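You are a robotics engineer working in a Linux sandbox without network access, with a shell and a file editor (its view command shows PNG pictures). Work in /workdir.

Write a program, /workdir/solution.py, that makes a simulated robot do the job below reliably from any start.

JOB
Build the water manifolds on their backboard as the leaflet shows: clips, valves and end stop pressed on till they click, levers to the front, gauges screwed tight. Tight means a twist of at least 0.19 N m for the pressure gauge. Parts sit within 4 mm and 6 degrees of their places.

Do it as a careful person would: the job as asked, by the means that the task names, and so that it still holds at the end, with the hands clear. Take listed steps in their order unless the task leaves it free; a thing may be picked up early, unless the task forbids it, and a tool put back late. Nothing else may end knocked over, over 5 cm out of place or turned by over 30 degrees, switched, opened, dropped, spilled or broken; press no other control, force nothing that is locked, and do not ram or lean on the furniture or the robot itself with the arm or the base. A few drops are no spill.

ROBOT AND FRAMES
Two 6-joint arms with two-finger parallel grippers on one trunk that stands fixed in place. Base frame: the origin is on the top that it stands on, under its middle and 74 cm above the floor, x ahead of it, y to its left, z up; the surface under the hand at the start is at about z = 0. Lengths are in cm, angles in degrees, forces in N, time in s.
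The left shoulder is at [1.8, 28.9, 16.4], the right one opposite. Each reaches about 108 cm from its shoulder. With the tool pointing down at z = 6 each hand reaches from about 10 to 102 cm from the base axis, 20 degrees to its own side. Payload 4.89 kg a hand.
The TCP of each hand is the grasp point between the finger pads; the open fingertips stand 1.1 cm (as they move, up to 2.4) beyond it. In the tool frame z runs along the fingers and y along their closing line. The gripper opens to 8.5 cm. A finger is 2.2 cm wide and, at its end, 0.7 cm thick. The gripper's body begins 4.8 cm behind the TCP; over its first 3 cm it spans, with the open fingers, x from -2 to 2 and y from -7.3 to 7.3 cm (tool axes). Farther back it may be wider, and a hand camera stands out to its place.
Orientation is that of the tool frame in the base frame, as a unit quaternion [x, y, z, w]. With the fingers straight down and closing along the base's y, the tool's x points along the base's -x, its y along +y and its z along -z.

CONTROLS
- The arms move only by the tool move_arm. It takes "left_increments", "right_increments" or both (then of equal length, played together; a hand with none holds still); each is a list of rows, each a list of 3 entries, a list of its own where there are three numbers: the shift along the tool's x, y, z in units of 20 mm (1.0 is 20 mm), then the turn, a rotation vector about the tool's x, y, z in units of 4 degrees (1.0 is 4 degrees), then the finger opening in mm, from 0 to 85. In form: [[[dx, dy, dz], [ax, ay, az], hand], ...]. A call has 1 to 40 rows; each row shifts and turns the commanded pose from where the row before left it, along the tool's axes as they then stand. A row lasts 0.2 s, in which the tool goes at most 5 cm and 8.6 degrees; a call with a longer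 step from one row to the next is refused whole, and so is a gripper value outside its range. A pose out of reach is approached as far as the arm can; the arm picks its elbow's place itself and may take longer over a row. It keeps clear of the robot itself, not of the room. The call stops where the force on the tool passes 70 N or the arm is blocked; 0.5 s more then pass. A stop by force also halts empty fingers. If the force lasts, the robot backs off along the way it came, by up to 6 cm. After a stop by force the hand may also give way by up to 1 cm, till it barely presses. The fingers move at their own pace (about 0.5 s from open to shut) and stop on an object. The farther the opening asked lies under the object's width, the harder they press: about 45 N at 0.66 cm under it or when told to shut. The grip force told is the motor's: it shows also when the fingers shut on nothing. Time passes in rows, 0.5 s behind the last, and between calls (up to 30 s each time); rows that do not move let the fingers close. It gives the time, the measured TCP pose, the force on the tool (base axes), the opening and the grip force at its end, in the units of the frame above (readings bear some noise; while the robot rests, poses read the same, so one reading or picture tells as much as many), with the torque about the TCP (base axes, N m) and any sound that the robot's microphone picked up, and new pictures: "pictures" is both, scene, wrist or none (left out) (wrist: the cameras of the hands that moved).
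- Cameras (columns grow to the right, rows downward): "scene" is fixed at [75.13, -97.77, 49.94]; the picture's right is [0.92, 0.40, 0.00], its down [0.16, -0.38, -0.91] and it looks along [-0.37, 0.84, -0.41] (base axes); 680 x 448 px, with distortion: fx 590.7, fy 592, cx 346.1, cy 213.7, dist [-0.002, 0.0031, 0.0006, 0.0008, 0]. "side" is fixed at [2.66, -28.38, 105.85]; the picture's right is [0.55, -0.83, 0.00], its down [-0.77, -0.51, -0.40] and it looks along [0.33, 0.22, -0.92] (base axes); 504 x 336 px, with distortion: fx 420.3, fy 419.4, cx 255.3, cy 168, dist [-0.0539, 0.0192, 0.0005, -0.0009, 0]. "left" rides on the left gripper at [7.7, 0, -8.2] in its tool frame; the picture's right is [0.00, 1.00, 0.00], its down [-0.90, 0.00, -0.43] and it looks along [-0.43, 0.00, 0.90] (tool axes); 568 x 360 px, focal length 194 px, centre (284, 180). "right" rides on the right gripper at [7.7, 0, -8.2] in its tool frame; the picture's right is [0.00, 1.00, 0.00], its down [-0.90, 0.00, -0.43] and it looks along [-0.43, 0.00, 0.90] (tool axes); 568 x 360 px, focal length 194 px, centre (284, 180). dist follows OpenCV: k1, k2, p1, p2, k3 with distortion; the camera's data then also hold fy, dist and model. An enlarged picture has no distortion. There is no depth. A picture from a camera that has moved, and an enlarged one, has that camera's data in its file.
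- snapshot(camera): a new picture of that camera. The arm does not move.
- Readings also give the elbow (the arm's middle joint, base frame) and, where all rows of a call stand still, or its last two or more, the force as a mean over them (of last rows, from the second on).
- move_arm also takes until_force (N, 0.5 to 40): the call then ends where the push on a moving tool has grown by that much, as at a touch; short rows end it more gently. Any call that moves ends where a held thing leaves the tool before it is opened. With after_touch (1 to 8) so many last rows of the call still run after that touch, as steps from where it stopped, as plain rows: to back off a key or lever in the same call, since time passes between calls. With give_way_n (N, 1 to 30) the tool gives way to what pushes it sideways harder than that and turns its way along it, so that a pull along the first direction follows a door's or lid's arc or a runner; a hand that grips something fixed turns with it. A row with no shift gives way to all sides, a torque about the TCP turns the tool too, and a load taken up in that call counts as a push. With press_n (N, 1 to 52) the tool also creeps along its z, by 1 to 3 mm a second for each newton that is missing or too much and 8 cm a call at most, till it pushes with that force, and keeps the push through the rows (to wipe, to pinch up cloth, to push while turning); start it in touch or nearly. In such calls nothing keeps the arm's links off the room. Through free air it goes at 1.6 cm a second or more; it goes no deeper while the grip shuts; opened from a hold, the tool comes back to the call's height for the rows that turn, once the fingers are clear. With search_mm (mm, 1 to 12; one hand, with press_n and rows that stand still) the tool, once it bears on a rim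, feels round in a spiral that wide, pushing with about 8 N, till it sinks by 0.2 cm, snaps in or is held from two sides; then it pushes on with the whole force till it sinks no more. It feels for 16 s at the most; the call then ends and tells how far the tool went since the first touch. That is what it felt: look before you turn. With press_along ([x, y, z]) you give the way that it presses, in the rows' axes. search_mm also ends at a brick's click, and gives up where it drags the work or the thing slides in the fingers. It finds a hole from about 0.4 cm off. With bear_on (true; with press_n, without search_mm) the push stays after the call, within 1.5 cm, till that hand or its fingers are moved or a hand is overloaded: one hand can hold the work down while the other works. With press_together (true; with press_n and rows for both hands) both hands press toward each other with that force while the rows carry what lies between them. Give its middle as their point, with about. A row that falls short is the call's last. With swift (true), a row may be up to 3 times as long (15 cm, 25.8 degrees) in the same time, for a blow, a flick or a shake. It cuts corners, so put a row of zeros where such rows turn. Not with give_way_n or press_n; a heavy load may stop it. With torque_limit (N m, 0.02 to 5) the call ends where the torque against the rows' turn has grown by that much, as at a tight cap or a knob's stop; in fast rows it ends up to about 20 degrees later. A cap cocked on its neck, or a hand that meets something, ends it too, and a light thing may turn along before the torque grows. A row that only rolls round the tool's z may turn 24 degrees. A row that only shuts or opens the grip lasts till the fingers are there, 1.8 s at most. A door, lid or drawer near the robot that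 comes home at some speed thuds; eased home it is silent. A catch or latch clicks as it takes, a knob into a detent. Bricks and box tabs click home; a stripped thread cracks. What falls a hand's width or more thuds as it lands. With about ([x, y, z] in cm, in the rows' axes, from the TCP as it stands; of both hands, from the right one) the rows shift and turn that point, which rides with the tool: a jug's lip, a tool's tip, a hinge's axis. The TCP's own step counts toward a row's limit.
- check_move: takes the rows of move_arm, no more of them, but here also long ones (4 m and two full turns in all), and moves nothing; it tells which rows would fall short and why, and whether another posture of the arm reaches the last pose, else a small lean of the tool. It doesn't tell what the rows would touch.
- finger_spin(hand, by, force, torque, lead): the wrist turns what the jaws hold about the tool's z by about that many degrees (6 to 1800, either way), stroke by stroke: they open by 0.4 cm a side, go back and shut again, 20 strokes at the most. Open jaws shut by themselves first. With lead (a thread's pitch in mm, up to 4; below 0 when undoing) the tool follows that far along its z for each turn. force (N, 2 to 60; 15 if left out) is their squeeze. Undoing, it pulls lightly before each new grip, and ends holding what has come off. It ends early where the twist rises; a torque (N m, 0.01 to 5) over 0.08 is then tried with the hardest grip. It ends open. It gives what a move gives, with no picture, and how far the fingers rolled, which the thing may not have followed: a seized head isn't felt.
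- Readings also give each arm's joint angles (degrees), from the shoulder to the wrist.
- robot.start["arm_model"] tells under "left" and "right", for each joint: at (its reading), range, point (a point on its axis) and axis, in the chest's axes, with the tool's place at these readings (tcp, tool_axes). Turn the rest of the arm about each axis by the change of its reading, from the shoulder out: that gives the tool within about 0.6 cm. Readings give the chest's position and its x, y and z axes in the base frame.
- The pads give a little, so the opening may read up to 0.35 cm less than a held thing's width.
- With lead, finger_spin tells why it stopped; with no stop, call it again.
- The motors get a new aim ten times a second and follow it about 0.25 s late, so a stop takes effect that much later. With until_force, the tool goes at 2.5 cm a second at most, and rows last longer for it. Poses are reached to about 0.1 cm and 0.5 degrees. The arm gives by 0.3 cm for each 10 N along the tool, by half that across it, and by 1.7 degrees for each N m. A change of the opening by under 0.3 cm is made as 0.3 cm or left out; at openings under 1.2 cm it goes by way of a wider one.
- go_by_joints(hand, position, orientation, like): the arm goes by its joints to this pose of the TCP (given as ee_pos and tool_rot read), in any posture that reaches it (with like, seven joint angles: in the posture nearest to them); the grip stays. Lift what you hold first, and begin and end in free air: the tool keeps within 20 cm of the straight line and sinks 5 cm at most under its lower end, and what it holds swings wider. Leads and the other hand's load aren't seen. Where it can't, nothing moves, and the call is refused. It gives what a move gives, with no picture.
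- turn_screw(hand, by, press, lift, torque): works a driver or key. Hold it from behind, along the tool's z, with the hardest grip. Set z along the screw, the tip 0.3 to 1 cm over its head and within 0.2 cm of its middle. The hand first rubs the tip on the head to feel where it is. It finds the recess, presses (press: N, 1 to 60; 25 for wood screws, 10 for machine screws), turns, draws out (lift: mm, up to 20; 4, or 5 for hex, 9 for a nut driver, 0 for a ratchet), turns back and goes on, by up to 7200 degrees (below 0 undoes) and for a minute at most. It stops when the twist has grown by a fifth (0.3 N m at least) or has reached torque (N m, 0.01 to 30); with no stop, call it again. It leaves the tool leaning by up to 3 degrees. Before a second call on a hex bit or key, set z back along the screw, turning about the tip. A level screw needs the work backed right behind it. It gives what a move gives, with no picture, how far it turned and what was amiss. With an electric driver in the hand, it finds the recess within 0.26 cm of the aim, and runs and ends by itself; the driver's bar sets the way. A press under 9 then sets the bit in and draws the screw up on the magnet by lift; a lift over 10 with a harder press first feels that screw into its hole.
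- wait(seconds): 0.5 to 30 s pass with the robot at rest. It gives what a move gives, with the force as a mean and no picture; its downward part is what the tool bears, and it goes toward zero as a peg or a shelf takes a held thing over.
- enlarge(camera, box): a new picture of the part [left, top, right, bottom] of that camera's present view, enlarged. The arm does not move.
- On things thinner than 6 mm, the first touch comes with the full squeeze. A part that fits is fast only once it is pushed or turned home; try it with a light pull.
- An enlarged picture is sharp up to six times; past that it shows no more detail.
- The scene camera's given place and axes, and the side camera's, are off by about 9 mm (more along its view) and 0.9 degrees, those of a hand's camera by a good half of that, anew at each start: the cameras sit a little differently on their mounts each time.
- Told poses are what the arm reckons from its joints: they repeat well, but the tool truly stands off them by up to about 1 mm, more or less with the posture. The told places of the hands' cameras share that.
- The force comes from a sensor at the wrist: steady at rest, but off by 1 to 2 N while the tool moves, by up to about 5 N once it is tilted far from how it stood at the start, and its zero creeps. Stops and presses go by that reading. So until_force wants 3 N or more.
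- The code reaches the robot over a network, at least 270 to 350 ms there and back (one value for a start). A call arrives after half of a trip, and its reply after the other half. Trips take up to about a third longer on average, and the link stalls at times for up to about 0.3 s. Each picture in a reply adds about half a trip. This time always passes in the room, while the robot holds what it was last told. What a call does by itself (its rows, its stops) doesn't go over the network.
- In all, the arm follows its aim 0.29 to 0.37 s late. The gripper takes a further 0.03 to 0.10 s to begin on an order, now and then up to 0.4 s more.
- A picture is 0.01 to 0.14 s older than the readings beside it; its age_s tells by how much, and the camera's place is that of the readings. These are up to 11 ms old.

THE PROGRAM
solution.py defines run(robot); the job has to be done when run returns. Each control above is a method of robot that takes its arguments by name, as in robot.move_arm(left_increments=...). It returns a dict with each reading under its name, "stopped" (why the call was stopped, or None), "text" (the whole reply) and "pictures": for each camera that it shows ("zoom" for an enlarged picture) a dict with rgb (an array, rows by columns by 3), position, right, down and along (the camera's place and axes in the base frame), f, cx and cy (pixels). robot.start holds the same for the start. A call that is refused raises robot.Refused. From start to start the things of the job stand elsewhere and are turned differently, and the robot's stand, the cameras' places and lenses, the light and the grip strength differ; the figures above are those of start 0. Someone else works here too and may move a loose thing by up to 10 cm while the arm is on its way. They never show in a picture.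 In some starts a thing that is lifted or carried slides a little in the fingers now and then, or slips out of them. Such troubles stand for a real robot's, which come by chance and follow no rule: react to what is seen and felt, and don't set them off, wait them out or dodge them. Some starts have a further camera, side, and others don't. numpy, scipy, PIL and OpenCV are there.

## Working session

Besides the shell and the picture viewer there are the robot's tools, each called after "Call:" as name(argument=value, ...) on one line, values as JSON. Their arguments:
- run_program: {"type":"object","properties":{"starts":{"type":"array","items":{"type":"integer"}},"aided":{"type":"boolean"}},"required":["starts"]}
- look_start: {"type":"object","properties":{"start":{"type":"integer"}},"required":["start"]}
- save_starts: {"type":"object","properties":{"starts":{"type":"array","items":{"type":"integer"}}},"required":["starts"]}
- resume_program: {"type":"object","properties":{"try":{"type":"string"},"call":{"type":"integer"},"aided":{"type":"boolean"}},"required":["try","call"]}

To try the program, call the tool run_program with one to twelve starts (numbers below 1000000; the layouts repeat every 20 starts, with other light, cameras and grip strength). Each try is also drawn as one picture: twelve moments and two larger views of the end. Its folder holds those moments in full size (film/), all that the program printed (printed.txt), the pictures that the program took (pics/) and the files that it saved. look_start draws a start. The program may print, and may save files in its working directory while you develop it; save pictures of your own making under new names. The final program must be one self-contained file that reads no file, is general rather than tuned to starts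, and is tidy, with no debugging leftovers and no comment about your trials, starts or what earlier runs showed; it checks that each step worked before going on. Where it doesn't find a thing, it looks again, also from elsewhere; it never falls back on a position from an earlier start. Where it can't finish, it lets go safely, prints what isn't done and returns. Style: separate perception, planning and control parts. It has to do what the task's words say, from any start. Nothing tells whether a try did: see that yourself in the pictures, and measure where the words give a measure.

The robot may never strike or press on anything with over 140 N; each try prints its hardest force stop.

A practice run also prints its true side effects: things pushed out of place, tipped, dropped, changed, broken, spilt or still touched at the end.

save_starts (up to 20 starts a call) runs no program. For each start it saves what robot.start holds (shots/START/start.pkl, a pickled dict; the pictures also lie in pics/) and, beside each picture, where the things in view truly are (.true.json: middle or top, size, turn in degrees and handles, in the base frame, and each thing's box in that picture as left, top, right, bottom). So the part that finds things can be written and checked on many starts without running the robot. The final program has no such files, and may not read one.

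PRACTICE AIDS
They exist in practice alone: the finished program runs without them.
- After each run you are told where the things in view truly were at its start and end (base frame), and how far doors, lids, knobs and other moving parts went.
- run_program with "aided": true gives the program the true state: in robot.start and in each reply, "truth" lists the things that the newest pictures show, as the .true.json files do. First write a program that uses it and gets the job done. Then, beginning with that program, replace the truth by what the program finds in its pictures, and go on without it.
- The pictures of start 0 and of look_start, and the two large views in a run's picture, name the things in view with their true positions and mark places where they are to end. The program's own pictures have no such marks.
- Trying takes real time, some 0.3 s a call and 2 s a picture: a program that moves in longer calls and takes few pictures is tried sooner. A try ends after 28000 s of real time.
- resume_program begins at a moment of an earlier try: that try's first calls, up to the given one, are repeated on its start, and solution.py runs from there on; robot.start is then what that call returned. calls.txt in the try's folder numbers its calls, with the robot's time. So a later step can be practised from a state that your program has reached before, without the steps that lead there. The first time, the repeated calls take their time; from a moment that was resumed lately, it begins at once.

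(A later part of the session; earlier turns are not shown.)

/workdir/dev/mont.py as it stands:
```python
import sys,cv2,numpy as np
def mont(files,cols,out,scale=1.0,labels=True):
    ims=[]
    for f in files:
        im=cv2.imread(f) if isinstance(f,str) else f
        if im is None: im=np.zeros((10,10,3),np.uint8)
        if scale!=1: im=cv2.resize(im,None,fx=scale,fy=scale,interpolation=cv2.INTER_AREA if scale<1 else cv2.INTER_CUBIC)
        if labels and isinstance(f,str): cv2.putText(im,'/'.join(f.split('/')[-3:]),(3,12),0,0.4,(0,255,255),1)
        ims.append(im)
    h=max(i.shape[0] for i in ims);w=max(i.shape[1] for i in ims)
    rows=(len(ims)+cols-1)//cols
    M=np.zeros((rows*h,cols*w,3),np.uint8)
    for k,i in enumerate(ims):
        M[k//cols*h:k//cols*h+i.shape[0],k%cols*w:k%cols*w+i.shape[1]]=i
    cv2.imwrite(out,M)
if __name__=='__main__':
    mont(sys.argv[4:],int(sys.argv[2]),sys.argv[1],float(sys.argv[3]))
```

Call:
run_program(starts=[230,231,232,233,234,235,236,237,238,239], aided=false)

```text
start 230: the program ran to its end; ended at 1171 s after 575 calls; force stops 0; side effects: none; picture: runs/043_start230/film.png
truly, at the start (base frame, cm): hot manifold middle [28.6, 14.6, 2.8], turned -92.0 degrees; cold manifold middle [16.4, -1.1, 2.8], turned -109.0 degrees; saddle clip middle [39.4, -16.6, 1.1], turned -100.0 degrees; saddle clip middle [48.0, -26.4, 1.1], turned -97.0 degrees; ball valve middle [39.3, 40.5, 6.0], turned -75.0 degrees; ball valve middle [46.6, 36.2, 6.0], turned -75.0 degrees; ball valve middle [50.9, 43.5, 6.0], turned -75.0 degrees; ball valve middle [40.8, 34.7, 6.0], turned -75.0 degrees; ball valve middle [52.4, 37.7, 6.0], turned -75.0 degrees; end stop middle [45.5, 42.1, 3.3], turned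 -75.0 degrees; pressure gauge middle [22.0, -31.9, 2.1], turned -100.0 degrees; pressure gauge middle [29.3, -33.9, 2.1], turned -143.0 degrees; manifold leaflet middle [63.0, 7.2, 13.3], turned -89.0 degrees; valve block middle [46.3, 39.2, 1.4], turned -75.0 degrees
truly, at the end (base frame, cm): hot manifold middle [43.8, 6.2, 5.7], turned -90.0 degrees; cold manifold middle [35.3, 6.3, 5.7], turned -90.0 degrees; saddle clip middle [39.5, 18.5, 7.1], turned -90.0 degrees; saddle clip middle [39.5, -8.5, 7.1], turned -90.0 degrees; ball valve middle [34.8, 9.1, 10.7], turned -90.0 degrees; ball valve middle [34.8, 14.1, 10.7], turned -90.0 degrees; ball valve middle [34.8, 4.1, 10.7], turned -91.0 degrees; ball valve middle [43.3, 14.0, 10.7], turned -90.0 degrees; ball valve middle [43.3, 9.0, 10.7], turned -90.0 degrees; end stop middle [43.7, 4.0, 8.0], turned 162.0 degrees; pressure gauge middle [35.2, -3.2, 8.6], turned -49.0 degrees; pressure gauge middle [43.7, -3.3, 8.6], turned -91.0 degrees; manifold leaflet middle [63.0, 7.2, 13.3], turned -89.0 degrees; valve block middle [46.3, 39.2, 1.4], turned -75.0 degrees
all steps done and checked

start 231: the program ran to its end; ended at 1248 s after 589 calls; force stops 0; side effects: none; picture: runs/043_start231/film.png
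truly, at the start (base frame, cm): hot manifold middle [25.7, 2.5, 2.8], turned -95.0 degrees; cold manifold middle [15.0, 7.4, 2.8], turned -86.0 degrees; saddle clip middle [44.3, -18.7, 1.1], turned -92.0 degrees; saddle clip middle [45.8, -25.2, 1.1], turned -81.0 degrees; ball valve middle [25.0, 38.5, 6.0], turned -61.0 degrees; ball valve middle [33.1, 36.1, 6.0], turned -61.0 degrees; ball valve middle [35.5, 44.3, 6.0], turned -61.0 degrees; ball valve middle [27.8, 33.2, 6.0], turned -61.0 degrees; ball valve middle [38.4, 39.0, 6.0], turned -61.0 degrees; end stop middle [30.6, 41.6, 3.3], turned -61.0 degrees; pressure gauge middle [24.1, -37.4, 2.1], turned -57.0 degrees; pressure gauge middle [49.0, -33.8, 2.1], turned -115.0 degrees; manifold leaflet middle [62.2, 9.3, 13.3], turned -92.0 degrees; valve block middle [32.0, 38.9, 1.4], turned -61.0 degrees
truly, at the end (base frame, cm): hot manifold middle [43.8, 6.1, 5.7], turned -90.0 degrees; cold manifold middle [35.3, 6.0, 5.7], turned -90.0 degrees; saddle clip middle [39.5, 18.5, 7.1], turned -90.0 degrees; saddle clip middle [39.5, -8.5, 7.1], turned -90.0 degrees; ball valve middle [35.7, 8.6, 10.8], turned 61.0 degrees; ball valve middle [34.8, 13.8, 10.7], turned -90.0 degrees; ball valve middle [34.8, 3.8, 10.7], turned -90.0 degrees; ball valve middle [43.3, 13.9, 10.7], turned -90.0 degrees; ball valve middle [43.3, 8.9, 10.7], turned -91.0 degrees; end stop middle [43.7, 3.9, 8.0], turned 166.0 degrees; pressure gauge middle [35.2, -3.5, 8.6], turned -26.0 degrees; pressure gauge middle [43.7, -3.4, 8.6], turned -68.0 degrees; manifold leaflet middle [62.2, 9.3, 13.3], turned -92.0 degrees; valve block middle [32.1, 39.0, 1.4], turned -61.0 degrees
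all steps done and checked

start 232: the program ran to its end; ended at 1668 s after 746 calls; force stops 0; side effects: none; picture: runs/043_start232/film.png
truly, at the start (base frame, cm): hot manifold middle [25.9, 4.3, 2.8], turned -90.0 degrees; cold manifold middle [15.1, 3.7, 2.8], turned -78.0 degrees; saddle clip middle [37.2, -18.5, 1.1], turned -68.0 degrees; saddle clip middle [41.4, -28.4, 1.1], turned -105.0 degrees; ball valve middle [27.4, 42.6, 6.0], turned -106.0 degrees; ball valve middle [31.5, 35.2, 6.0], turned -106.0 degrees; ball valve middle [39.0, 39.3, 6.0], turned -106.0 degrees; ball valve middle [25.8, 36.9, 6.0], turned -106.0 degrees; ball valve middle [42.2, 29.3, 1.1], turned -43.0 degrees; end stop middle [33.6, 40.8, 3.3], turned -106.0 degrees; pressure gauge middle [25.4, -28.2, 2.1], turned -104.0 degrees; pressure gauge middle [54.0, -30.9, 2.1], turned -107.0 degrees; manifold leaflet middle [62.4, 1.6, 13.3], turned -89.0 degrees; valve block middle [32.8, 37.9, 1.4], turned -106.0 degrees
truly, at the end (base frame, cm): hot manifold middle [43.8, 6.3, 5.7], turned -90.0 degrees; cold manifold middle [35.2, 6.2, 5.7], turned -90.0 degrees; saddle clip middle [39.5, 18.5, 7.1], turned -90.0 degrees; saddle clip middle [39.5, -8.5, 7.1], turned -90.0 degrees; ball valve middle [34.8, 4.0, 10.8], turned -90.0 degrees; ball valve middle [34.8, 14.0, 10.7], turned -90.0 degrees; ball valve middle [34.8, 9.0, 10.7], turned -90.0 degrees; ball valve middle [43.3, 14.1, 10.7], turned -90.0 degrees; ball valve middle [43.3, 9.1, 10.7], turned -90.0 degrees; end stop middle [43.7, 4.1, 8.0], turned 152.0 degrees; pressure gauge middle [35.2, -3.3, 8.6], turned -32.0 degrees; pressure gauge middle [43.7, -3.2, 8.6], turned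 -71.0 degrees; manifold leaflet middle [62.4, 1.6, 13.3], turned -89.0 degrees
red valve on outlet 2: the red valve isn't where it was
all steps done and checked

start 233: the program ran to its end; ended at 1201 s after 570 calls; force stops 0; side effects: none; picture: runs/043_start233/film.png
truly, at the start (base frame, cm): hot manifold middle [26.3, -18.3, 2.8], turned -41.0 degrees; cold manifold middle [21.0, -23.4, 2.8], turned -41.0 degrees; saddle clip middle [49.0, -36.4, 1.1], turned -60.0 degrees; saddle clip middle [61.8, -33.7, 1.1], turned -49.0 degrees; ball valve middle [11.9, 12.1, 6.0], turned -27.0 degrees; ball valve middle [20.0, 14.8, 6.0], turned -27.0 degrees; ball valve middle [17.3, 22.9, 6.0], turned -27.0 degrees; ball valve middle [17.3, 9.4, 6.0], turned -27.0 degrees; ball valve middle [22.6, 20.2, 6.0], turned -27.0 degrees; end stop middle [14.8, 17.9, 3.3], turned -27.0 degrees; pressure gauge middle [56.7, -48.4, 2.1], turned -10.0 degrees; pressure gauge middle [68.0, -36.2, 2.1], turned -79.0 degrees; manifold leaflet middle [55.0, 3.7, 13.3], turned -43.0 degrees
truly, at the end (base frame, cm): hot manifold middle [40.7, -7.1, 5.7], turned -45.0 degrees; cold manifold middle [34.8, -13.2, 5.7], turned -45.0 degrees; saddle clip middle [29.0, -1.4, 7.1], turned -45.0 degrees; saddle clip middle [48.1, -20.5, 7.1], turned -45.0 degrees; ball valve middle [32.5, -11.6, 10.7], turned -46.0 degrees; ball valve middle [28.9, -8.0, 10.8], turned -45.0 degrees; ball valve middle [36.0, -15.1, 10.7], turned -45.0 degrees; ball valve middle [34.9, -1.9, 10.7], turned -46.0 degrees; ball valve middle [38.4, -5.4, 10.7], turned -46.0 degrees; end stop middle [42.2, -8.7, 8.0], turned 18.0 degrees; pressure gauge middle [41.5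, -20.0, 8.6], turned 27.0 degrees; pressure gauge middle [47.4, -13.9, 8.6], turned -46.0 degrees; manifold leaflet middle [55.0, 3.7, 13.3], turned -43.0 degrees; valve block middle [17.5, 16.5, 1.4], turned -27.0 degrees
all steps done and checked

start 234: the program ran to its end; ended at 1373 s after 609 calls; force stops 0; side effects: none; picture: runs/043_start234/film.png
truly, at the start (base frame, cm): hot manifold middle [30.6, -18.2, 2.8], turned -44.0 degrees; cold manifold middle [18.5, -26.3, 2.8], turned -46.0 degrees; saddle clip middle [44.2, -36.8, 1.1], turned -57.0 degrees; saddle clip middle [61.2, -29.7, 1.1], turned -34.0 degrees; ball valve middle [6.0, 9.7, 6.0], turned -45.0 degrees; ball valve middle [14.5, 9.7, 6.0], turned -45.0 degrees; ball valve middle [14.6, 18.2, 6.0], turned -45.0 degrees; ball valve middle [12.3, 3.6, 3.0], turned -44.0 degrees; ball valve middle [18.8, 13.9, 6.0], turned -45.0 degrees; end stop middle [10.6, 14.3, 3.3], turned -45.0 degrees; pressure gauge middle [60.1, -44.3, 2.1], turned 160.0 degrees; pressure gauge middle [71.8, -37.6, 2.1], turned -56.0 degrees; manifold leaflet middle [54.8, 0.0, 13.3], turned -43.0 degrees
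truly, at the end (base frame, cm): hot manifold middle [40.7, -7.1, 5.7], turned -45.0 degrees; cold manifold middle [34.6, -13.1, 5.7], turned -45.0 degrees; saddle clip middle [29.0, -1.4, 7.1], turned -45.0 degrees; saddle clip middle [48.1, -20.5, 7.1], turned -45.0 degrees; ball valve middle [32.3, -11.4, 10.7], turned -45.0 degrees; ball valve middle [28.8, -7.8, 10.7], turned -45.0 degrees; ball valve middle [35.9, -14.9, 10.7], turned -45.0 degrees; ball valve middle [38.4, -5.4, 10.7], turned -46.0 degrees; ball valve middle [34.9, -1.9, 10.7], turned -45.0 degrees; end stop middle [42.3, -8.7, 8.0], turned -3.0 degrees; pressure gauge middle [47.4, -13.8, 8.6], turned -157.0 degrees; pressure gauge middle [41.3, -19.8, 8.6], turned -47.0 degrees; manifold leaflet middle [54.8, 0.0, 13.3], turned -43.0 degrees; valve block middle [12.7, 12.1, 1.4], turned -45.0 degrees
all steps done and checked

start 235: the program ran to its end; ended at 1471 s after 708 calls; force stops 0; side effects: none; picture: runs/043_start235/film.png
truly, at the start (base frame, cm): hot manifold middle [27.1, 2.0, 2.8], turned -92.0 degrees; cold manifold middle [15.0, 6.3, 2.8], turned 102.0 degrees; saddle clip middle [36.4, -19.8, 1.1], turned -90.0 degrees; saddle clip middle [33.3, -24.0, 1.1], turned -91.0 degrees; ball valve middle [38.1, 39.5, 6.0], turned -69.0 degrees; ball valve middle [45.9, 36.0, 6.0], turned -69.0 degrees; ball valve middle [49.3, 43.8, 6.0], turned -69.0 degrees; ball valve middle [40.3, 33.9, 6.0], turned -69.0 degrees; ball valve middle [51.5, 38.1, 6.0], turned -69.0 degrees; end stop middle [44.1, 41.8, 3.3], turned -69.0 degrees; pressure gauge middle [23.9, -29.8, 2.1], turned -106.0 degrees; pressure gauge middle [41.0, -35.8, 2.1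], turned -118.0 degrees; manifold leaflet middle [60.1, -6.6, 13.3], turned -96.0 degrees; valve block middle [45.2, 39.0, 1.4], turned -69.0 degrees
truly, at the end (base frame, cm): hot manifold middle [43.8, 6.2, 5.7], turned -90.0 degrees; cold manifold middle [35.3, 6.4, 5.7], turned -90.0 degrees; saddle clip middle [39.5, 18.5, 7.1], turned -90.0 degrees; saddle clip middle [39.5, -8.5, 7.1], turned -90.0 degrees; ball valve middle [34.8, 9.2, 10.7], turned -91.0 degrees; ball valve middle [34.8, 14.2, 10.7], turned -91.0 degrees; ball valve middle [34.8, 4.2, 10.7], turned -91.0 degrees; ball valve middle [43.3, 14.0, 10.7], turned -91.0 degrees; ball valve middle [43.3, 9.0, 10.7], turned -91.0 degrees; end stop middle [43.7, 4.0, 8.0], turned -108.0 degrees; pressure gauge middle [35.2, -3.1, 8.6], turned -64.0 degrees; pressure gauge middle [43.7, -3.3, 8.6], turned -60.0 degrees; manifold leaflet middle [60.1, -6.6, 13.3], turned -96.0 degrees; valve block middle [45.2, 39.0, 1.4], turned -69.0 degrees
cold manifold: the cold manifold has moved
cold manifold: the cold manifold isn't where it was
cold manifold: the cold manifold slipped out of the fingers
end stop on outlet 3: the end stop slipped out of the fingers
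all steps done and checked

start 236: the program ran to its end; ended at 1206 s after 593 calls; force stops 0; side effects: none; picture: runs/043_start236/film.png
truly, at the start (base frame, cm): hot manifold middle [29.9, -18.6, 2.8], turned -49.0 degrees; cold manifold middle [12.6, -19.7, 2.8], turned -23.0 degrees; saddle clip middle [50.7, -30.3, 1.1], turned 135.0 degrees; saddle clip middle [61.5, -29.3, 1.1], turned -68.0 degrees; ball valve middle [8.6, 10.0, 6.0], turned -51.0 degrees; ball valve middle [17.0, 9.2, 6.0], turned -51.0 degrees; ball valve middle [17.9, 17.6, 6.0], turned -51.0 degrees; ball valve middle [12.4, 5.4, 6.0], turned -51.0 degrees; ball valve middle [21.7, 13.0, 6.0], turned -51.0 degrees; end stop middle [13.6, 14.1, 3.3], turned -51.0 degrees; pressure gauge middle [55.0, -48.2, 2.1], turned -65.0 degrees; pressure gauge middle [69.7, -20.7, 2.1], turned -53.0 degrees; manifold leaflet middle [53.1, 4.3, 13.3], turned -39.0 degrees
truly, at the end (base frame, cm): hot manifold middle [37.2, -3.6, 5.7], turned -45.0 degrees; cold manifold middle [31.2, -9.6, 5.7], turned -45.0 degrees; saddle clip middle [25.5, 2.1, 7.1], turned 135.0 degrees; saddle clip middle [44.5, -17.0, 7.1], turned -45.0 degrees; ball valve middle [28.9, -8.0, 10.7], turned -45.0 degrees; ball valve middle [25.4, -4.4, 10.7], turned -45.0 degrees; ball valve middle [32.4, -11.5, 10.7], turned -45.0 degrees; ball valve middle [34.9, -1.9, 10.7], turned -45.0 degrees; ball valve middle [31.4, 1.6, 10.7], turned -45.0 degrees; end stop middle [38.8, -5.2, 8.0], turned -87.0 degrees; pressure gauge middle [37.9, -16.4, 8.6], turned -34.0 degrees; pressure gauge middle [43.9, -10.3, 8.6], turned -39.0 degrees; manifold leaflet middle [53.1, 4.3, 13.3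], turned -39.0 degrees; valve block middle [15.5, 11.8, 1.4], turned -50.0 degrees
all steps done and checked

start 237: the program ran to its end; ended at 1619 s after 729 calls; force stops 0; side effects: none; picture: runs/043_start237/film.png
truly, at the start (base frame, cm): hot manifold middle [26.7, 6.4, 2.8], turned -93.0 degrees; cold manifold middle [16.5, 8.4, 2.8], turned -86.0 degrees; saddle clip middle [27.6, -19.2, 1.1], turned -107.0 degrees; saddle clip middle [37.7, -28.8, 1.1], turned -106.0 degrees; ball valve middle [40.5, 37.4, 6.0], turned -55.0 degrees; ball valve middle [48.9, 35.9, 6.0], turned -55.0 degrees; ball valve middle [51.0, 41.5, 3.0], turned 112.0 degrees; ball valve middle [43.4, 29.9, 3.0], turned -110.0 degrees; ball valve middle [53.8, 39.3, 6.0], turned -55.0 degrees; end stop middle [45.8, 41.1, 3.3], turned -55.0 degrees; pressure gauge middle [24.1, -34.9, 2.1], turned -110.0 degrees; pressure gauge middle [47.2, -37.4, 2.1], turned -110.0 degrees; manifold leaflet middle [60.2, -2.6, 13.3], turned -98.0 degrees; valve block middle [47.5, 38.6, 1.4], turned -55.0 degrees
truly, at the end (base frame, cm): hot manifold middle [43.8, 6.3, 5.7], turned -90.0 degrees; cold manifold middle [35.3, 6.4, 5.7], turned -90.0 degrees; saddle clip middle [39.5, 18.5, 7.1], turned -90.0 degrees; saddle clip middle [39.5, -8.5, 7.1], turned -90.0 degrees; ball valve middle [34.8, 14.2, 10.7], turned -90.0 degrees; ball valve middle [34.8, 9.2, 10.7], turned -90.0 degrees; ball valve middle [34.8, 4.2, 10.7], turned -90.0 degrees; ball valve middle [43.3, 9.1, 10.7], turned -90.0 degrees; ball valve middle [43.3, 14.1, 10.7], turned -90.0 degrees; end stop middle [43.7, 4.1, 8.0], turned -117.0 degrees; pressure gauge middle [35.2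, -3.1, 8.6], turned -81.0 degrees; pressure gauge middle [43.7, -3.2, 8.6], turned -63.0 degrees; manifold leaflet middle [60.2, -2.6, 13.3], turned -98.0 degrees; valve block middle [47.5, 38.6, 1.4], turned -55.0 degrees
blue valve on outlet 3: the blue valve has swung in the fingers
blue valve on outlet 3: the blue valve slipped out of the fingers
all steps done and checked

start 238: the program ran to its end; ended at 418 s after 227 calls; force stops 0; side effects: none; picture: runs/043_start238/film.png
truly, at the start (base frame, cm): hot manifold middle [24.4, -14.6, 2.8], turned -53.0 degrees; cold manifold middle [26.0, -30.3, 2.8], turned -44.0 degrees; saddle clip middle [54.7, -30.0, 1.1], turned -48.0 degrees; saddle clip middle [55.9, -36.2, 1.1], turned -54.0 degrees; ball valve middle [5.8, 8.4, 6.0], turned -34.0 degrees; ball valve middle [14.1, 9.9, 6.0], turned -34.0 degrees; ball valve middle [12.5, 18.3, 6.0], turned -34.0 degrees; ball valve middle [10.7, 5.0, 6.0], turned -34.0 degrees; ball valve middle [17.5, 14.9, 6.0], turned -34.0 degrees; end stop middle [9.4, 13.7, 3.3], turned -34.0 degrees; pressure gauge middle [62.0, -42.2, 2.1], turned -34.0 degrees; pressure gauge middle [72.8, -34.1, 2.1], turned -83.0 degrees; manifold leaflet middle [61.6, -5.0, 13.3], turned -53.0 degrees
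truly, at the end (base frame, cm): hot manifold middle [40.6, -7.1, 5.7], turned -45.0 degrees; cold manifold middle [34.6, -13.1, 5.7], turned -45.0 degrees; saddle clip middle [54.7, -30.0, 1.1], turned -48.0 degrees; saddle clip middle [55.9, -36.2, 1.1], turned -54.0 degrees; ball valve middle [5.8, 8.4, 6.0], turned -34.0 degrees; ball valve middle [14.1, 9.9, 6.0], turned -34.0 degrees; ball valve middle [12.5, 18.3, 6.0], turned -34.0 degrees; ball valve middle [10.7, 5.0, 6.0], turned -34.0 degrees; ball valve middle [17.5, 14.9, 6.0], turned -34.0 degrees; end stop middle [9.4, 13.7, 3.3], turned -34.0 degrees; pressure gauge middle [62.0, -42.2, 2.1], turned -34.0 degrees; pressure gauge middle [72.8, -34.1, 2.1], turned -83.0 degrees; manifold leaflet middle [61.6, -5.0, 13.3], turned -53.0 degrees
left clip: no camera gets over the place to be looked at
left clip: no camera gets over the place to be looked at
left clip: no camera gets over the place to be looked at
left clip: no camera gets over the place to be looked at
left clip: no camera gets over the place to be looked at
left clip: no camera gets over the place to be looked at
left clip: no camera gets over the place to be looked at
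left clip: no camera gets over the place to be looked at
left clip: no camera gets over the place to be looked at
left clip: no camera gets over the place to be looked at
left clip: no camera gets over the place to be looked at
left clip: no camera gets over the place to be looked at
left clip: no camera gets over the place to be looked at
left clip: no camera gets over the place to be looked at
left clip: no camera gets over the place to be looked at
left clip: no camera gets over the place to be looked at
left clip: no camera gets over the place to be looked at
left clip: no camera gets over the place to be looked at
left clip: no camera gets over the place to be looked at
left clip: no camera gets over the place to be looked at
left clip: no camera gets over the place to be looked at
left clip: no camera gets over the place to be looked at
left clip: no camera gets over the place to be looked at
left clip: no camera gets over the place to be looked at
not done: left clip, right clip, red valve on outlet 1, red valve on outlet 2, end stop on outlet 3, blue valve on outlet 1, blue valve on outlet 2, blue valve on outlet 3, gauge on the hot manifold, gauge on the cold manifold

start 239: the program ran to its end; ended at 1706 s after 721 calls; force stops 0; side effects: none; picture: runs/043_start239/film.png
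truly, at the start (base frame, cm): hot manifold middle [21.6, -12.1, 2.8], turned -52.0 degrees; cold manifold middle [18.6, -24.0, 2.8], turned -48.0 degrees; saddle clip middle [56.1, -26.0, 1.1], turned -36.0 degrees; saddle clip middle [59.6, -34.2, 1.1], turned -54.0 degrees; ball valve middle [12.2, 10.7, 6.0], turned -26.0 degrees; ball valve middle [20.3, 13.4, 6.0], turned -26.0 degrees; ball valve middle [17.5, 21.5, 6.0], turned -26.0 degrees; ball valve middle [19.8, 5.9, 3.0], turned -21.0 degrees; ball valve middle [22.9, 18.8, 6.0], turned -26.0 degrees; end stop middle [15.1, 16.5, 3.3], turned -26.0 degrees; pressure gauge middle [49.0, -45.6, 2.1], turned -76.0 degrees; pressure gauge middle [73.0, -30.5, 2.1], turned -63.0 degrees; manifold leaflet middle [55.4, 3.6, 13.3], turned -45.0 degrees; valve block middle [17.8, 15.2, 1.4], turned -26.0 degrees
truly, at the end (base frame, cm): hot manifold middle [40.7, -7.2, 5.7], turned -45.0 degrees; cold manifold middle [34.7, -13.1, 5.7], turned -45.0 degrees; saddle clip middle [29.0, -1.4, 7.1], turned -45.0 degrees; saddle clip middle [48.1, -20.5, 7.1], turned -45.0 degrees; ball valve middle [32.4, -11.4, 10.7], turned -45.0 degrees; ball valve middle [28.8, -7.9, 10.7], turned -45.0 degrees; ball valve middle [35.9, -15.0, 10.7], turned -46.0 degrees; ball valve middle [38.4, -5.5, 10.7], turned -44.0 degrees; ball valve middle [34.9, -2.0, 10.7], turned -45.0 degrees; end stop middle [42.2, -8.7, 8.0], turned 13.0 degrees; pressure gauge middle [41.3, -19.8, 8.6], turned -50.0 degrees; pressure gauge middle [47.4, -13.9, 8.6], turned -26.0 degrees; manifold leaflet middle [55.4, 3.6, 13.3], turned -45.0 degrees; valve block middle [17.8, 15.2, 1.4], turned -26.0 degrees
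red valve on outlet 2: the red valve slipped out of the fingers
red valve on outlet 2: there is no way for the red valve
all steps done and checked
```

View /workdir/runs/043_start231/film.png

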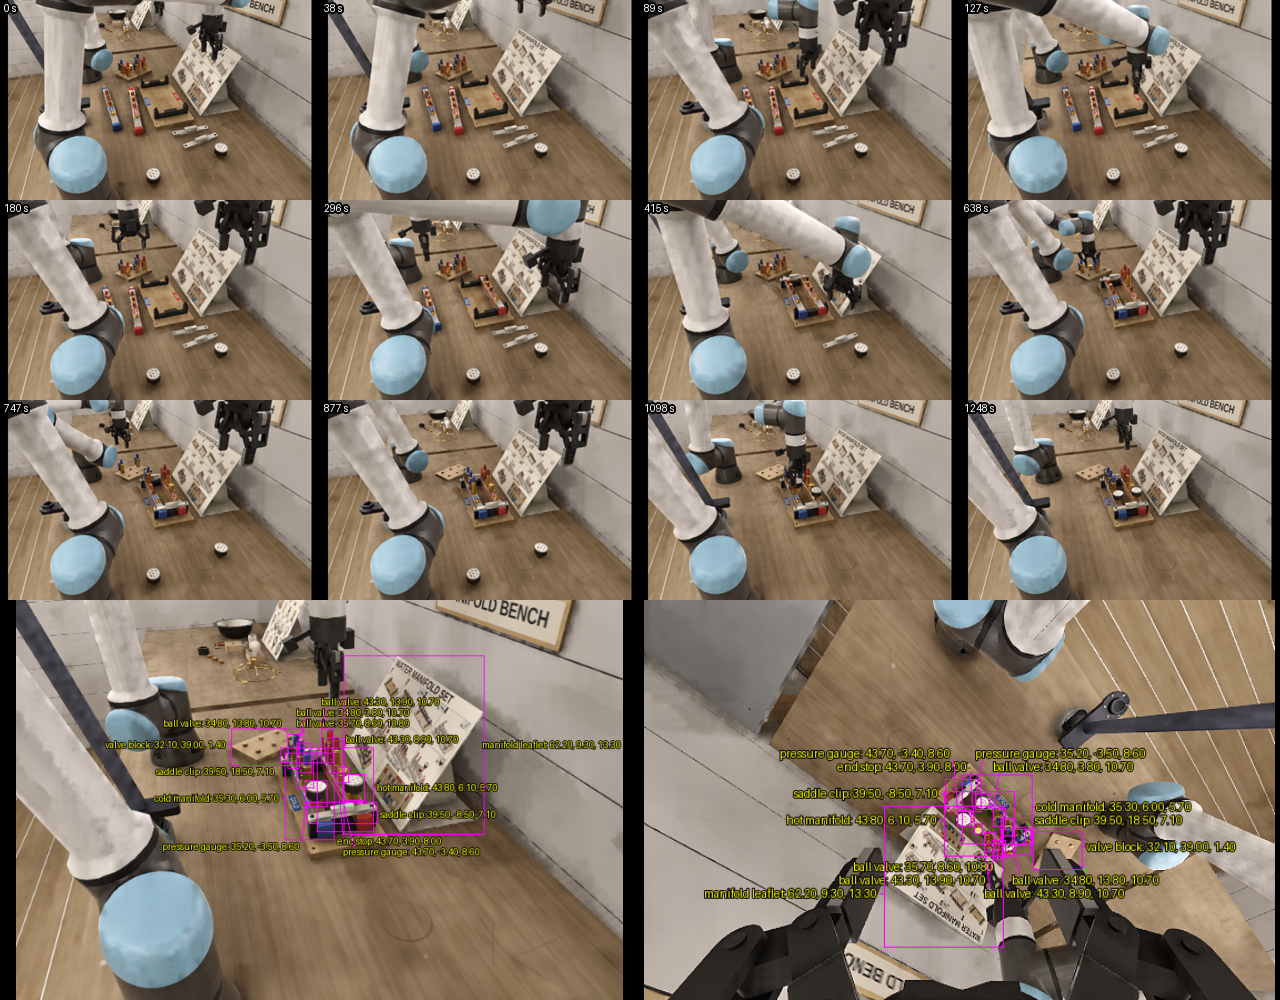

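View /workdir/runs/043_start238/film.png

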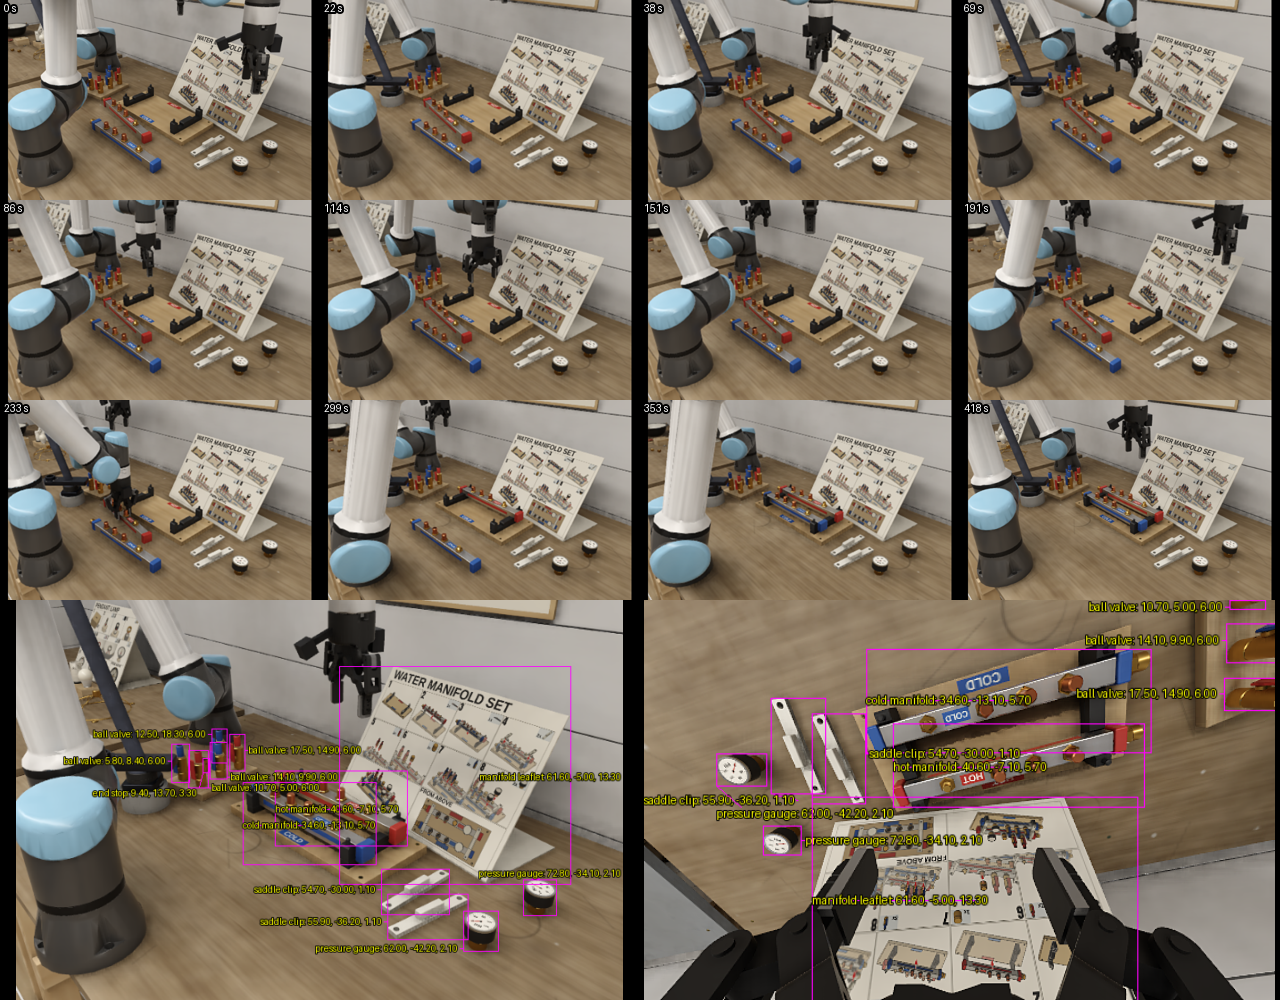

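```bash
cd /workdir
ls runs/043_start231 runs/043_start238; ls runs/043_start231/pics | wc -l; tail -40 runs/043_start238/calls.txt | cut -c1-260; cat dev/rp.py | head -80
```

```text
runs/043_start231:
calls.txt
film
film.png
pics
printed.txt
solution.py

runs/043_start238:
calls.txt
film
film.png
pics
printed.txt
solution.py
232
188 375.9 s check_move
189 377.1 s move_arm
190 378.4 s move_arm
191 378.7 s enlarge
192 379.2 s check_move
193 381.3 s move_arm
194 382.5 s move_arm
195 382.8 s enlarge
196 384.5 s check_move
197 385.8 s move_arm
198 387.0 s move_arm
199 387.4 s enlarge
200 387.9 s check_move
201 389.9 s move_arm
202 391.2 s move_arm
203 391.5 s enlarge
204 393.1 s check_move
205 394.3 s move_arm
206 395.6 s move_arm
207 395.9 s enlarge
208 396.4 s check_move
209 398.4 s move_arm
210 399.7 s move_arm
211 400.0 s enlarge
212 401.6 s check_move
213 402.9 s move_arm
214 404.1 s move_arm
215 404.5 s enlarge
216 405.0 s check_move
217 407.1 s move_arm
218 408.3 s move_arm
219 408.7 s enlarge
220 410.4 s check_move
221 411.6 s move_arm
222 412.9 s move_arm
223 413.2 s enlarge
224 413.8 s check_move
225 415.8 s move_arm
226 417.0 s move_arm
227 417.3 s enlarge
"""offline replay of runs/X/log.pkl"""
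import sys, pickle, numpy as np, cv2
sys.path.insert(0, '/workdir/dev')
from sol import *
from mont import mont
np.set_printoptions(precision=2, suppress=True, linewidth=200)
KINDS = {k.name: k for k in [BOARD, BLOCK, LEAFLET, *KIT]}
def load(run):
    return pickle.load(open(f'/workdir/runs/{run}/log.pkl', 'rb'))['views']
def view(L, i, mount=None):
    d = L[i]
    return View(dict(rgb=cv2.imdecode(d['png'], 1), f=d['f'], cx=d['cx'], cy=d['cy']), d['tool'], d['opening'], d['mount'] if mount is None else mount, d.get('joints', np.zeros((0,3))))
def unp(t): return None if t is None else Thing(KINDS[t[0]], t[1], t[2])
def bench(L, i):
    b = L[i]['bench']
    return Bench(unp(b['board']), unp(b['leaflet']), unp(b['block']), [unp(t) for t in b['loose']], [unp(t) for t in b['mounted']], list(b['footing']))
def th(t):
    return None if t is None else '%-13s c=%s yaw=%.1f lean=%.1f s=%.2f' % (t.kind.name, t.centre.round(2), heading(t.pose[:, 0]), t.lean, t.score)
def pic(v, things=(), text='', scale=1):
    im = cv2.resize(v.rgb[..., ::-1].copy(), None, fx=scale, fy=scale, interpolation=cv2.INTER_CUBIC)
    things = [t for t in things if t is not None]
    for t in things:
        line = seen_outline(v, t, [o for o in things if o is not t])[0]
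        for p in (v.project(line.points) + .5) * scale - .5:
            cv2.circle(im, tuple(int(round(x)) for x in p), 0 if scale == 1 else 1, (0, 255, 0), -1)
    cv2.putText(im, text, (4, 16), 0, .5, (0, 255, 255), 1)
    return im
```

```bash
cd /workdir && sed -n 1,175p dev/src/50_job.py
```

```text
# ======================================================================================
# Job
# ======================================================================================

ATTEMPTS = 24
TIGHT = 0.30                                 # N m asked of the wrist, for a margin over the 0.19 needed
THREAD_LEAD = 1.8                            # mm a turn
SURVEY = ((-34, 0), (0, -19), (33, -12), (35, 7))                # places round the board, in its frame
FARTHER = ((0, 0), (-26, -22), (-52, 0), (52, -4), (-36, 18), (38, 22), (22, -32), (-12, -34), (50, -24))


@dataclass(eq=False)
class Step:
    """One part of the leaflet: what goes where, and by which means it is made fast."""
    name: str
    kind: Kind
    means: str
    place: np.ndarray                        # in the board's frame, or in that of the step it is built on
    on: "Step" = None
    delivered: bool = False                  # a part has been brought to the place
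    fastened: bool = False                   # it has clicked, or taken the full push or twist
    thing: Thing = None                      # the part, once it is seen to sit home
    attempts: int = 0


def leaflet_steps():
    tubes = {colour: Step(kind.name, kind, "lay", shift(0, SADDLE_Y[colour], SADDLE_Z))
             for colour, kind in MANIFOLD.items()}
    clips = [Step(f"{side} clip", CLIP, "press", shift(x, 0, CLIP_Z))
             for side, x in (("left", -SADDLE_X), ("right", SADDLE_X))]
    outlets = {"red": (VALVE["red"], VALVE["red"], STOP), "blue": (VALVE["blue"],) * 3}
    fittings = [Step(f"{kind.name} on outlet {k + 1}", kind, "press", shift(STUB_X[k], 0, STUB_SEAT), tubes[colour])
                for colour in tubes for k, kind in enumerate(outlets[colour])]
    gauges = [Step(f"gauge on the {tube.name}", GAUGE, "screw", shift(PORT_X, 0, PORT_SEAT), tube)
              for tube in tubes.values()]
    return [*tubes.values(), *clips, *fittings, *gauges]


def deviation(thing, seat):
    """How a thing is off its seat: sideways, in height, in tilt and in heading."""
    local = inverse(seat) @ thing.pose
    twist = 0.0 if thing.kind.round else abs(wrap(heading(local[:, 0])))
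    return (np.hypot(*local[:2, 3]), local[2, 3], angle_between(local[:3, 2], Z),
            min(twist, 180 - twist) if thing.kind is CLIP else twist)


def lined_up(thing, seat):
    """Whether a part is in line with its seat. Pins and stubs centre all parts but a manifold, which can slide."""
    aside, _, tilt, twist = deviation(thing, seat)
    return aside < (0.35 if thing.kind.tube else 0.6) and tilt < 6 and twist < 5.5


def sits_home(thing, seat):
    return lined_up(thing, seat) and abs(deviation(thing, seat)[1]) < 0.35


class Builder:
    def __init__(self, robot):
        self.link, self.bench = Link(robot), Bench()
        self.pilot = Pilot(self.link, self.bench)
        self.steps = leaflet_steps()
        self.trouble = []                    # places near which a lost thing should be
        self.vacated = []                    # places from which a thing has seemed to be gone
        self.setbacks = 0                    # after each, things are looked at from other sides

    def persist(self, action, *arguments):
        """Does something, and again if it goes wrong; tells whether it worked."""
        for _ in range(3):
            try:
                action(*arguments)
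                return True
            except Setback as setback:
                print(setback)
                self.setbacks += 1
        return False

    # ---- getting to know the bench

    def get_ready(self):
        """Finds the board, the leaflet and the kit; an arm that can't be made ready is left out of the work."""
        arms = self.pilot.arms
        for arm in arms:
            arm.rise_to(42)
        if not self.persist(self.find_board, [arm for arm in arms if not arm.flipped]):
            raise Setback("there is nothing to build on")
        for arm in [arm for arm in arms if arm.flipped]:
            stances = [downward((40, y * np.sign(arm.linkage.base[1]), 44), 180) for y in (30, 40, 50)]
            if not any(self.bench.wall_gap(tool[None, :3, 3])[0] > 20 and arm.unflip(tool) for tool in stances):
                arms.remove(arm)
        self.persist(self.find_leaflet)
        for arm in sorted(arms, key=lambda arm: np.linalg.norm(arm.linkage.base - self.bench.board.centre)):
            if not self.persist(self.calibrate, arm):
                arms.remove(arm)
        if not arms:
            raise Setback("neither arm is fit for the work")
        for place in SURVEY:
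            self.persist(self.scan, self.on_board(*place), 56)

    @property
    def front(self):
        """The heading of a hand that looks down between the manifolds from both of its viewpoints."""
        return heading(-self.bench.board.pose[:, 1])

    def on_board(self, x, y, z=2.0):
        return apply(self.bench.board.pose, (x, y, z))

    def find_board(self, arms):
        """Till the board is seen, the wall behind it is unknown: the hands only turn and draw in."""
        starts = {arm: arm.tool for arm in arms}
        for inward, yaw, arm in itertools.product((0.1, 0.3), (0, 50, -50), arms):
            tool = shift(*((arm.linkage.base - starts[arm][:3, 3]) * (inward, inward, 0))) @ starts[arm] @ turn(Z, yaw)
            if self.pilot.travel(arm, tool, right_of_way=False):
                for middle in (None, *apply(tool, [(0, aside, 40) for aside in (0, -26, 26)])):
                    for glimpse in detect([arm.view(middle, 84)], BOARD, [])[:2]:
                        self.bench.board = recognise_board([arm.view(glimpse.centre, 64)], glimpse)
                        if self.bench.board is not None:
                            return
        raise Setback("the backboard wasn't found")

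    def find_leaflet(self):
        """The leaflet stands behind the board; till it is seen, the whole space there is taken for it."""
        board = self.bench.board

        def behind(places, _):
            x, y, _ = apply(inverse(board.pose), places).T
            return (np.abs(x) < 25) & (y > 10) & (y < WALL_Y - 4)

        self.bench.leaflet = Thing(LEAFLET, board.pose @ shift(y=19))
        for side in (0, 30, -30):
            views, _ = self.pilot.look(self.on_board(0, 13, 14), 66, yaw=self.front + side)
            for leaflet in detect(views, LEAFLET, [], wanted=behind):
                if leaflet.score > SURE and angle_between(leaflet.pose[:3, 1], board.pose[:3, 1]) < 35:
                    self.bench.leaflet = leaflet
                    return

    def calibrate(self, arm):
        """Finds how a hand's camera sits, and ties the arm's reckoning to the board."""
        bench, views = self.bench, []
        inward = heading(arm.linkage.base - bench.board.centre) + self.varied(25)
        for x, height, side in ((0, 34, 0), (-12, 21, 75), (12, 30, 110), (12, 21, -75), (-12, 30, -110), (0, 23, 0)):
            for slack in (1.0, 0.7, 0.4):
                if self.pilot.travel(arm, viewpoint(arm, self.on_board(x, -1, 3), height, inward + side * slack)):
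                    views.append(arm.view(self.on_board(x / 2, 0, 3), 1.45 * height))
                    break
        mount, board = calibrate(views, bench.board, [bench.leaflet], arm.mount) if views else (None, None)
        if len(views) < 3 or board.score < SURE:
            raise Setback(f"the {arm.side} camera couldn't be calibrated")
        arm.mount = mount
        if bench.footing:
            arm.offset = bench.board.pose[:3, 3] - board.pose[:3, 3]
        else:
            bench.board = board
            bench.footing.append(board.centre[:2])

    def scan(self, target, span, first=None, yaw=None, sought=None):
        """Looks at a place and notes the loose things there."""
        views, arm = self.pilot.look(target, span, first, yaw)
        self.bench.update(views, sought)
        self.pilot.barred.clear()
        return views, arm

    def search(self, kind):
        """Looks for a missing thing: where it was lost, then all over the bench, from new sides each time."""
        lacking, close = self.bench.lacking(kind), 28 + 2 * bounds(kind.shape)[1]
        near = [thing.centre for thing in self.bench.loose if thing.kind in VALVE.values()][:1]
        block = [self.bench.block.centre] if self.bench.block else near
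        places = [(place, span, self.side_to_look_from(side))
                  for side, span in enumerate((close, close + 20, close)) for place in self.trouble[::-1]]
        if self.bench.over_slab(np.reshape(self.trouble, (-1, 3)), 8).any():
            places[1:1] = [(self.on_board(x, 0), close, self.front) for x in (-7, 7)]
        if kind is STOP or kind in VALVE.values():
            places += [(place, close, self.side_to_look_from()) for place in block]
        places += [(self.on_board(*place), max(close, 52), self.side_to_look_from()) for place in SURVEY + FARTHER]
```

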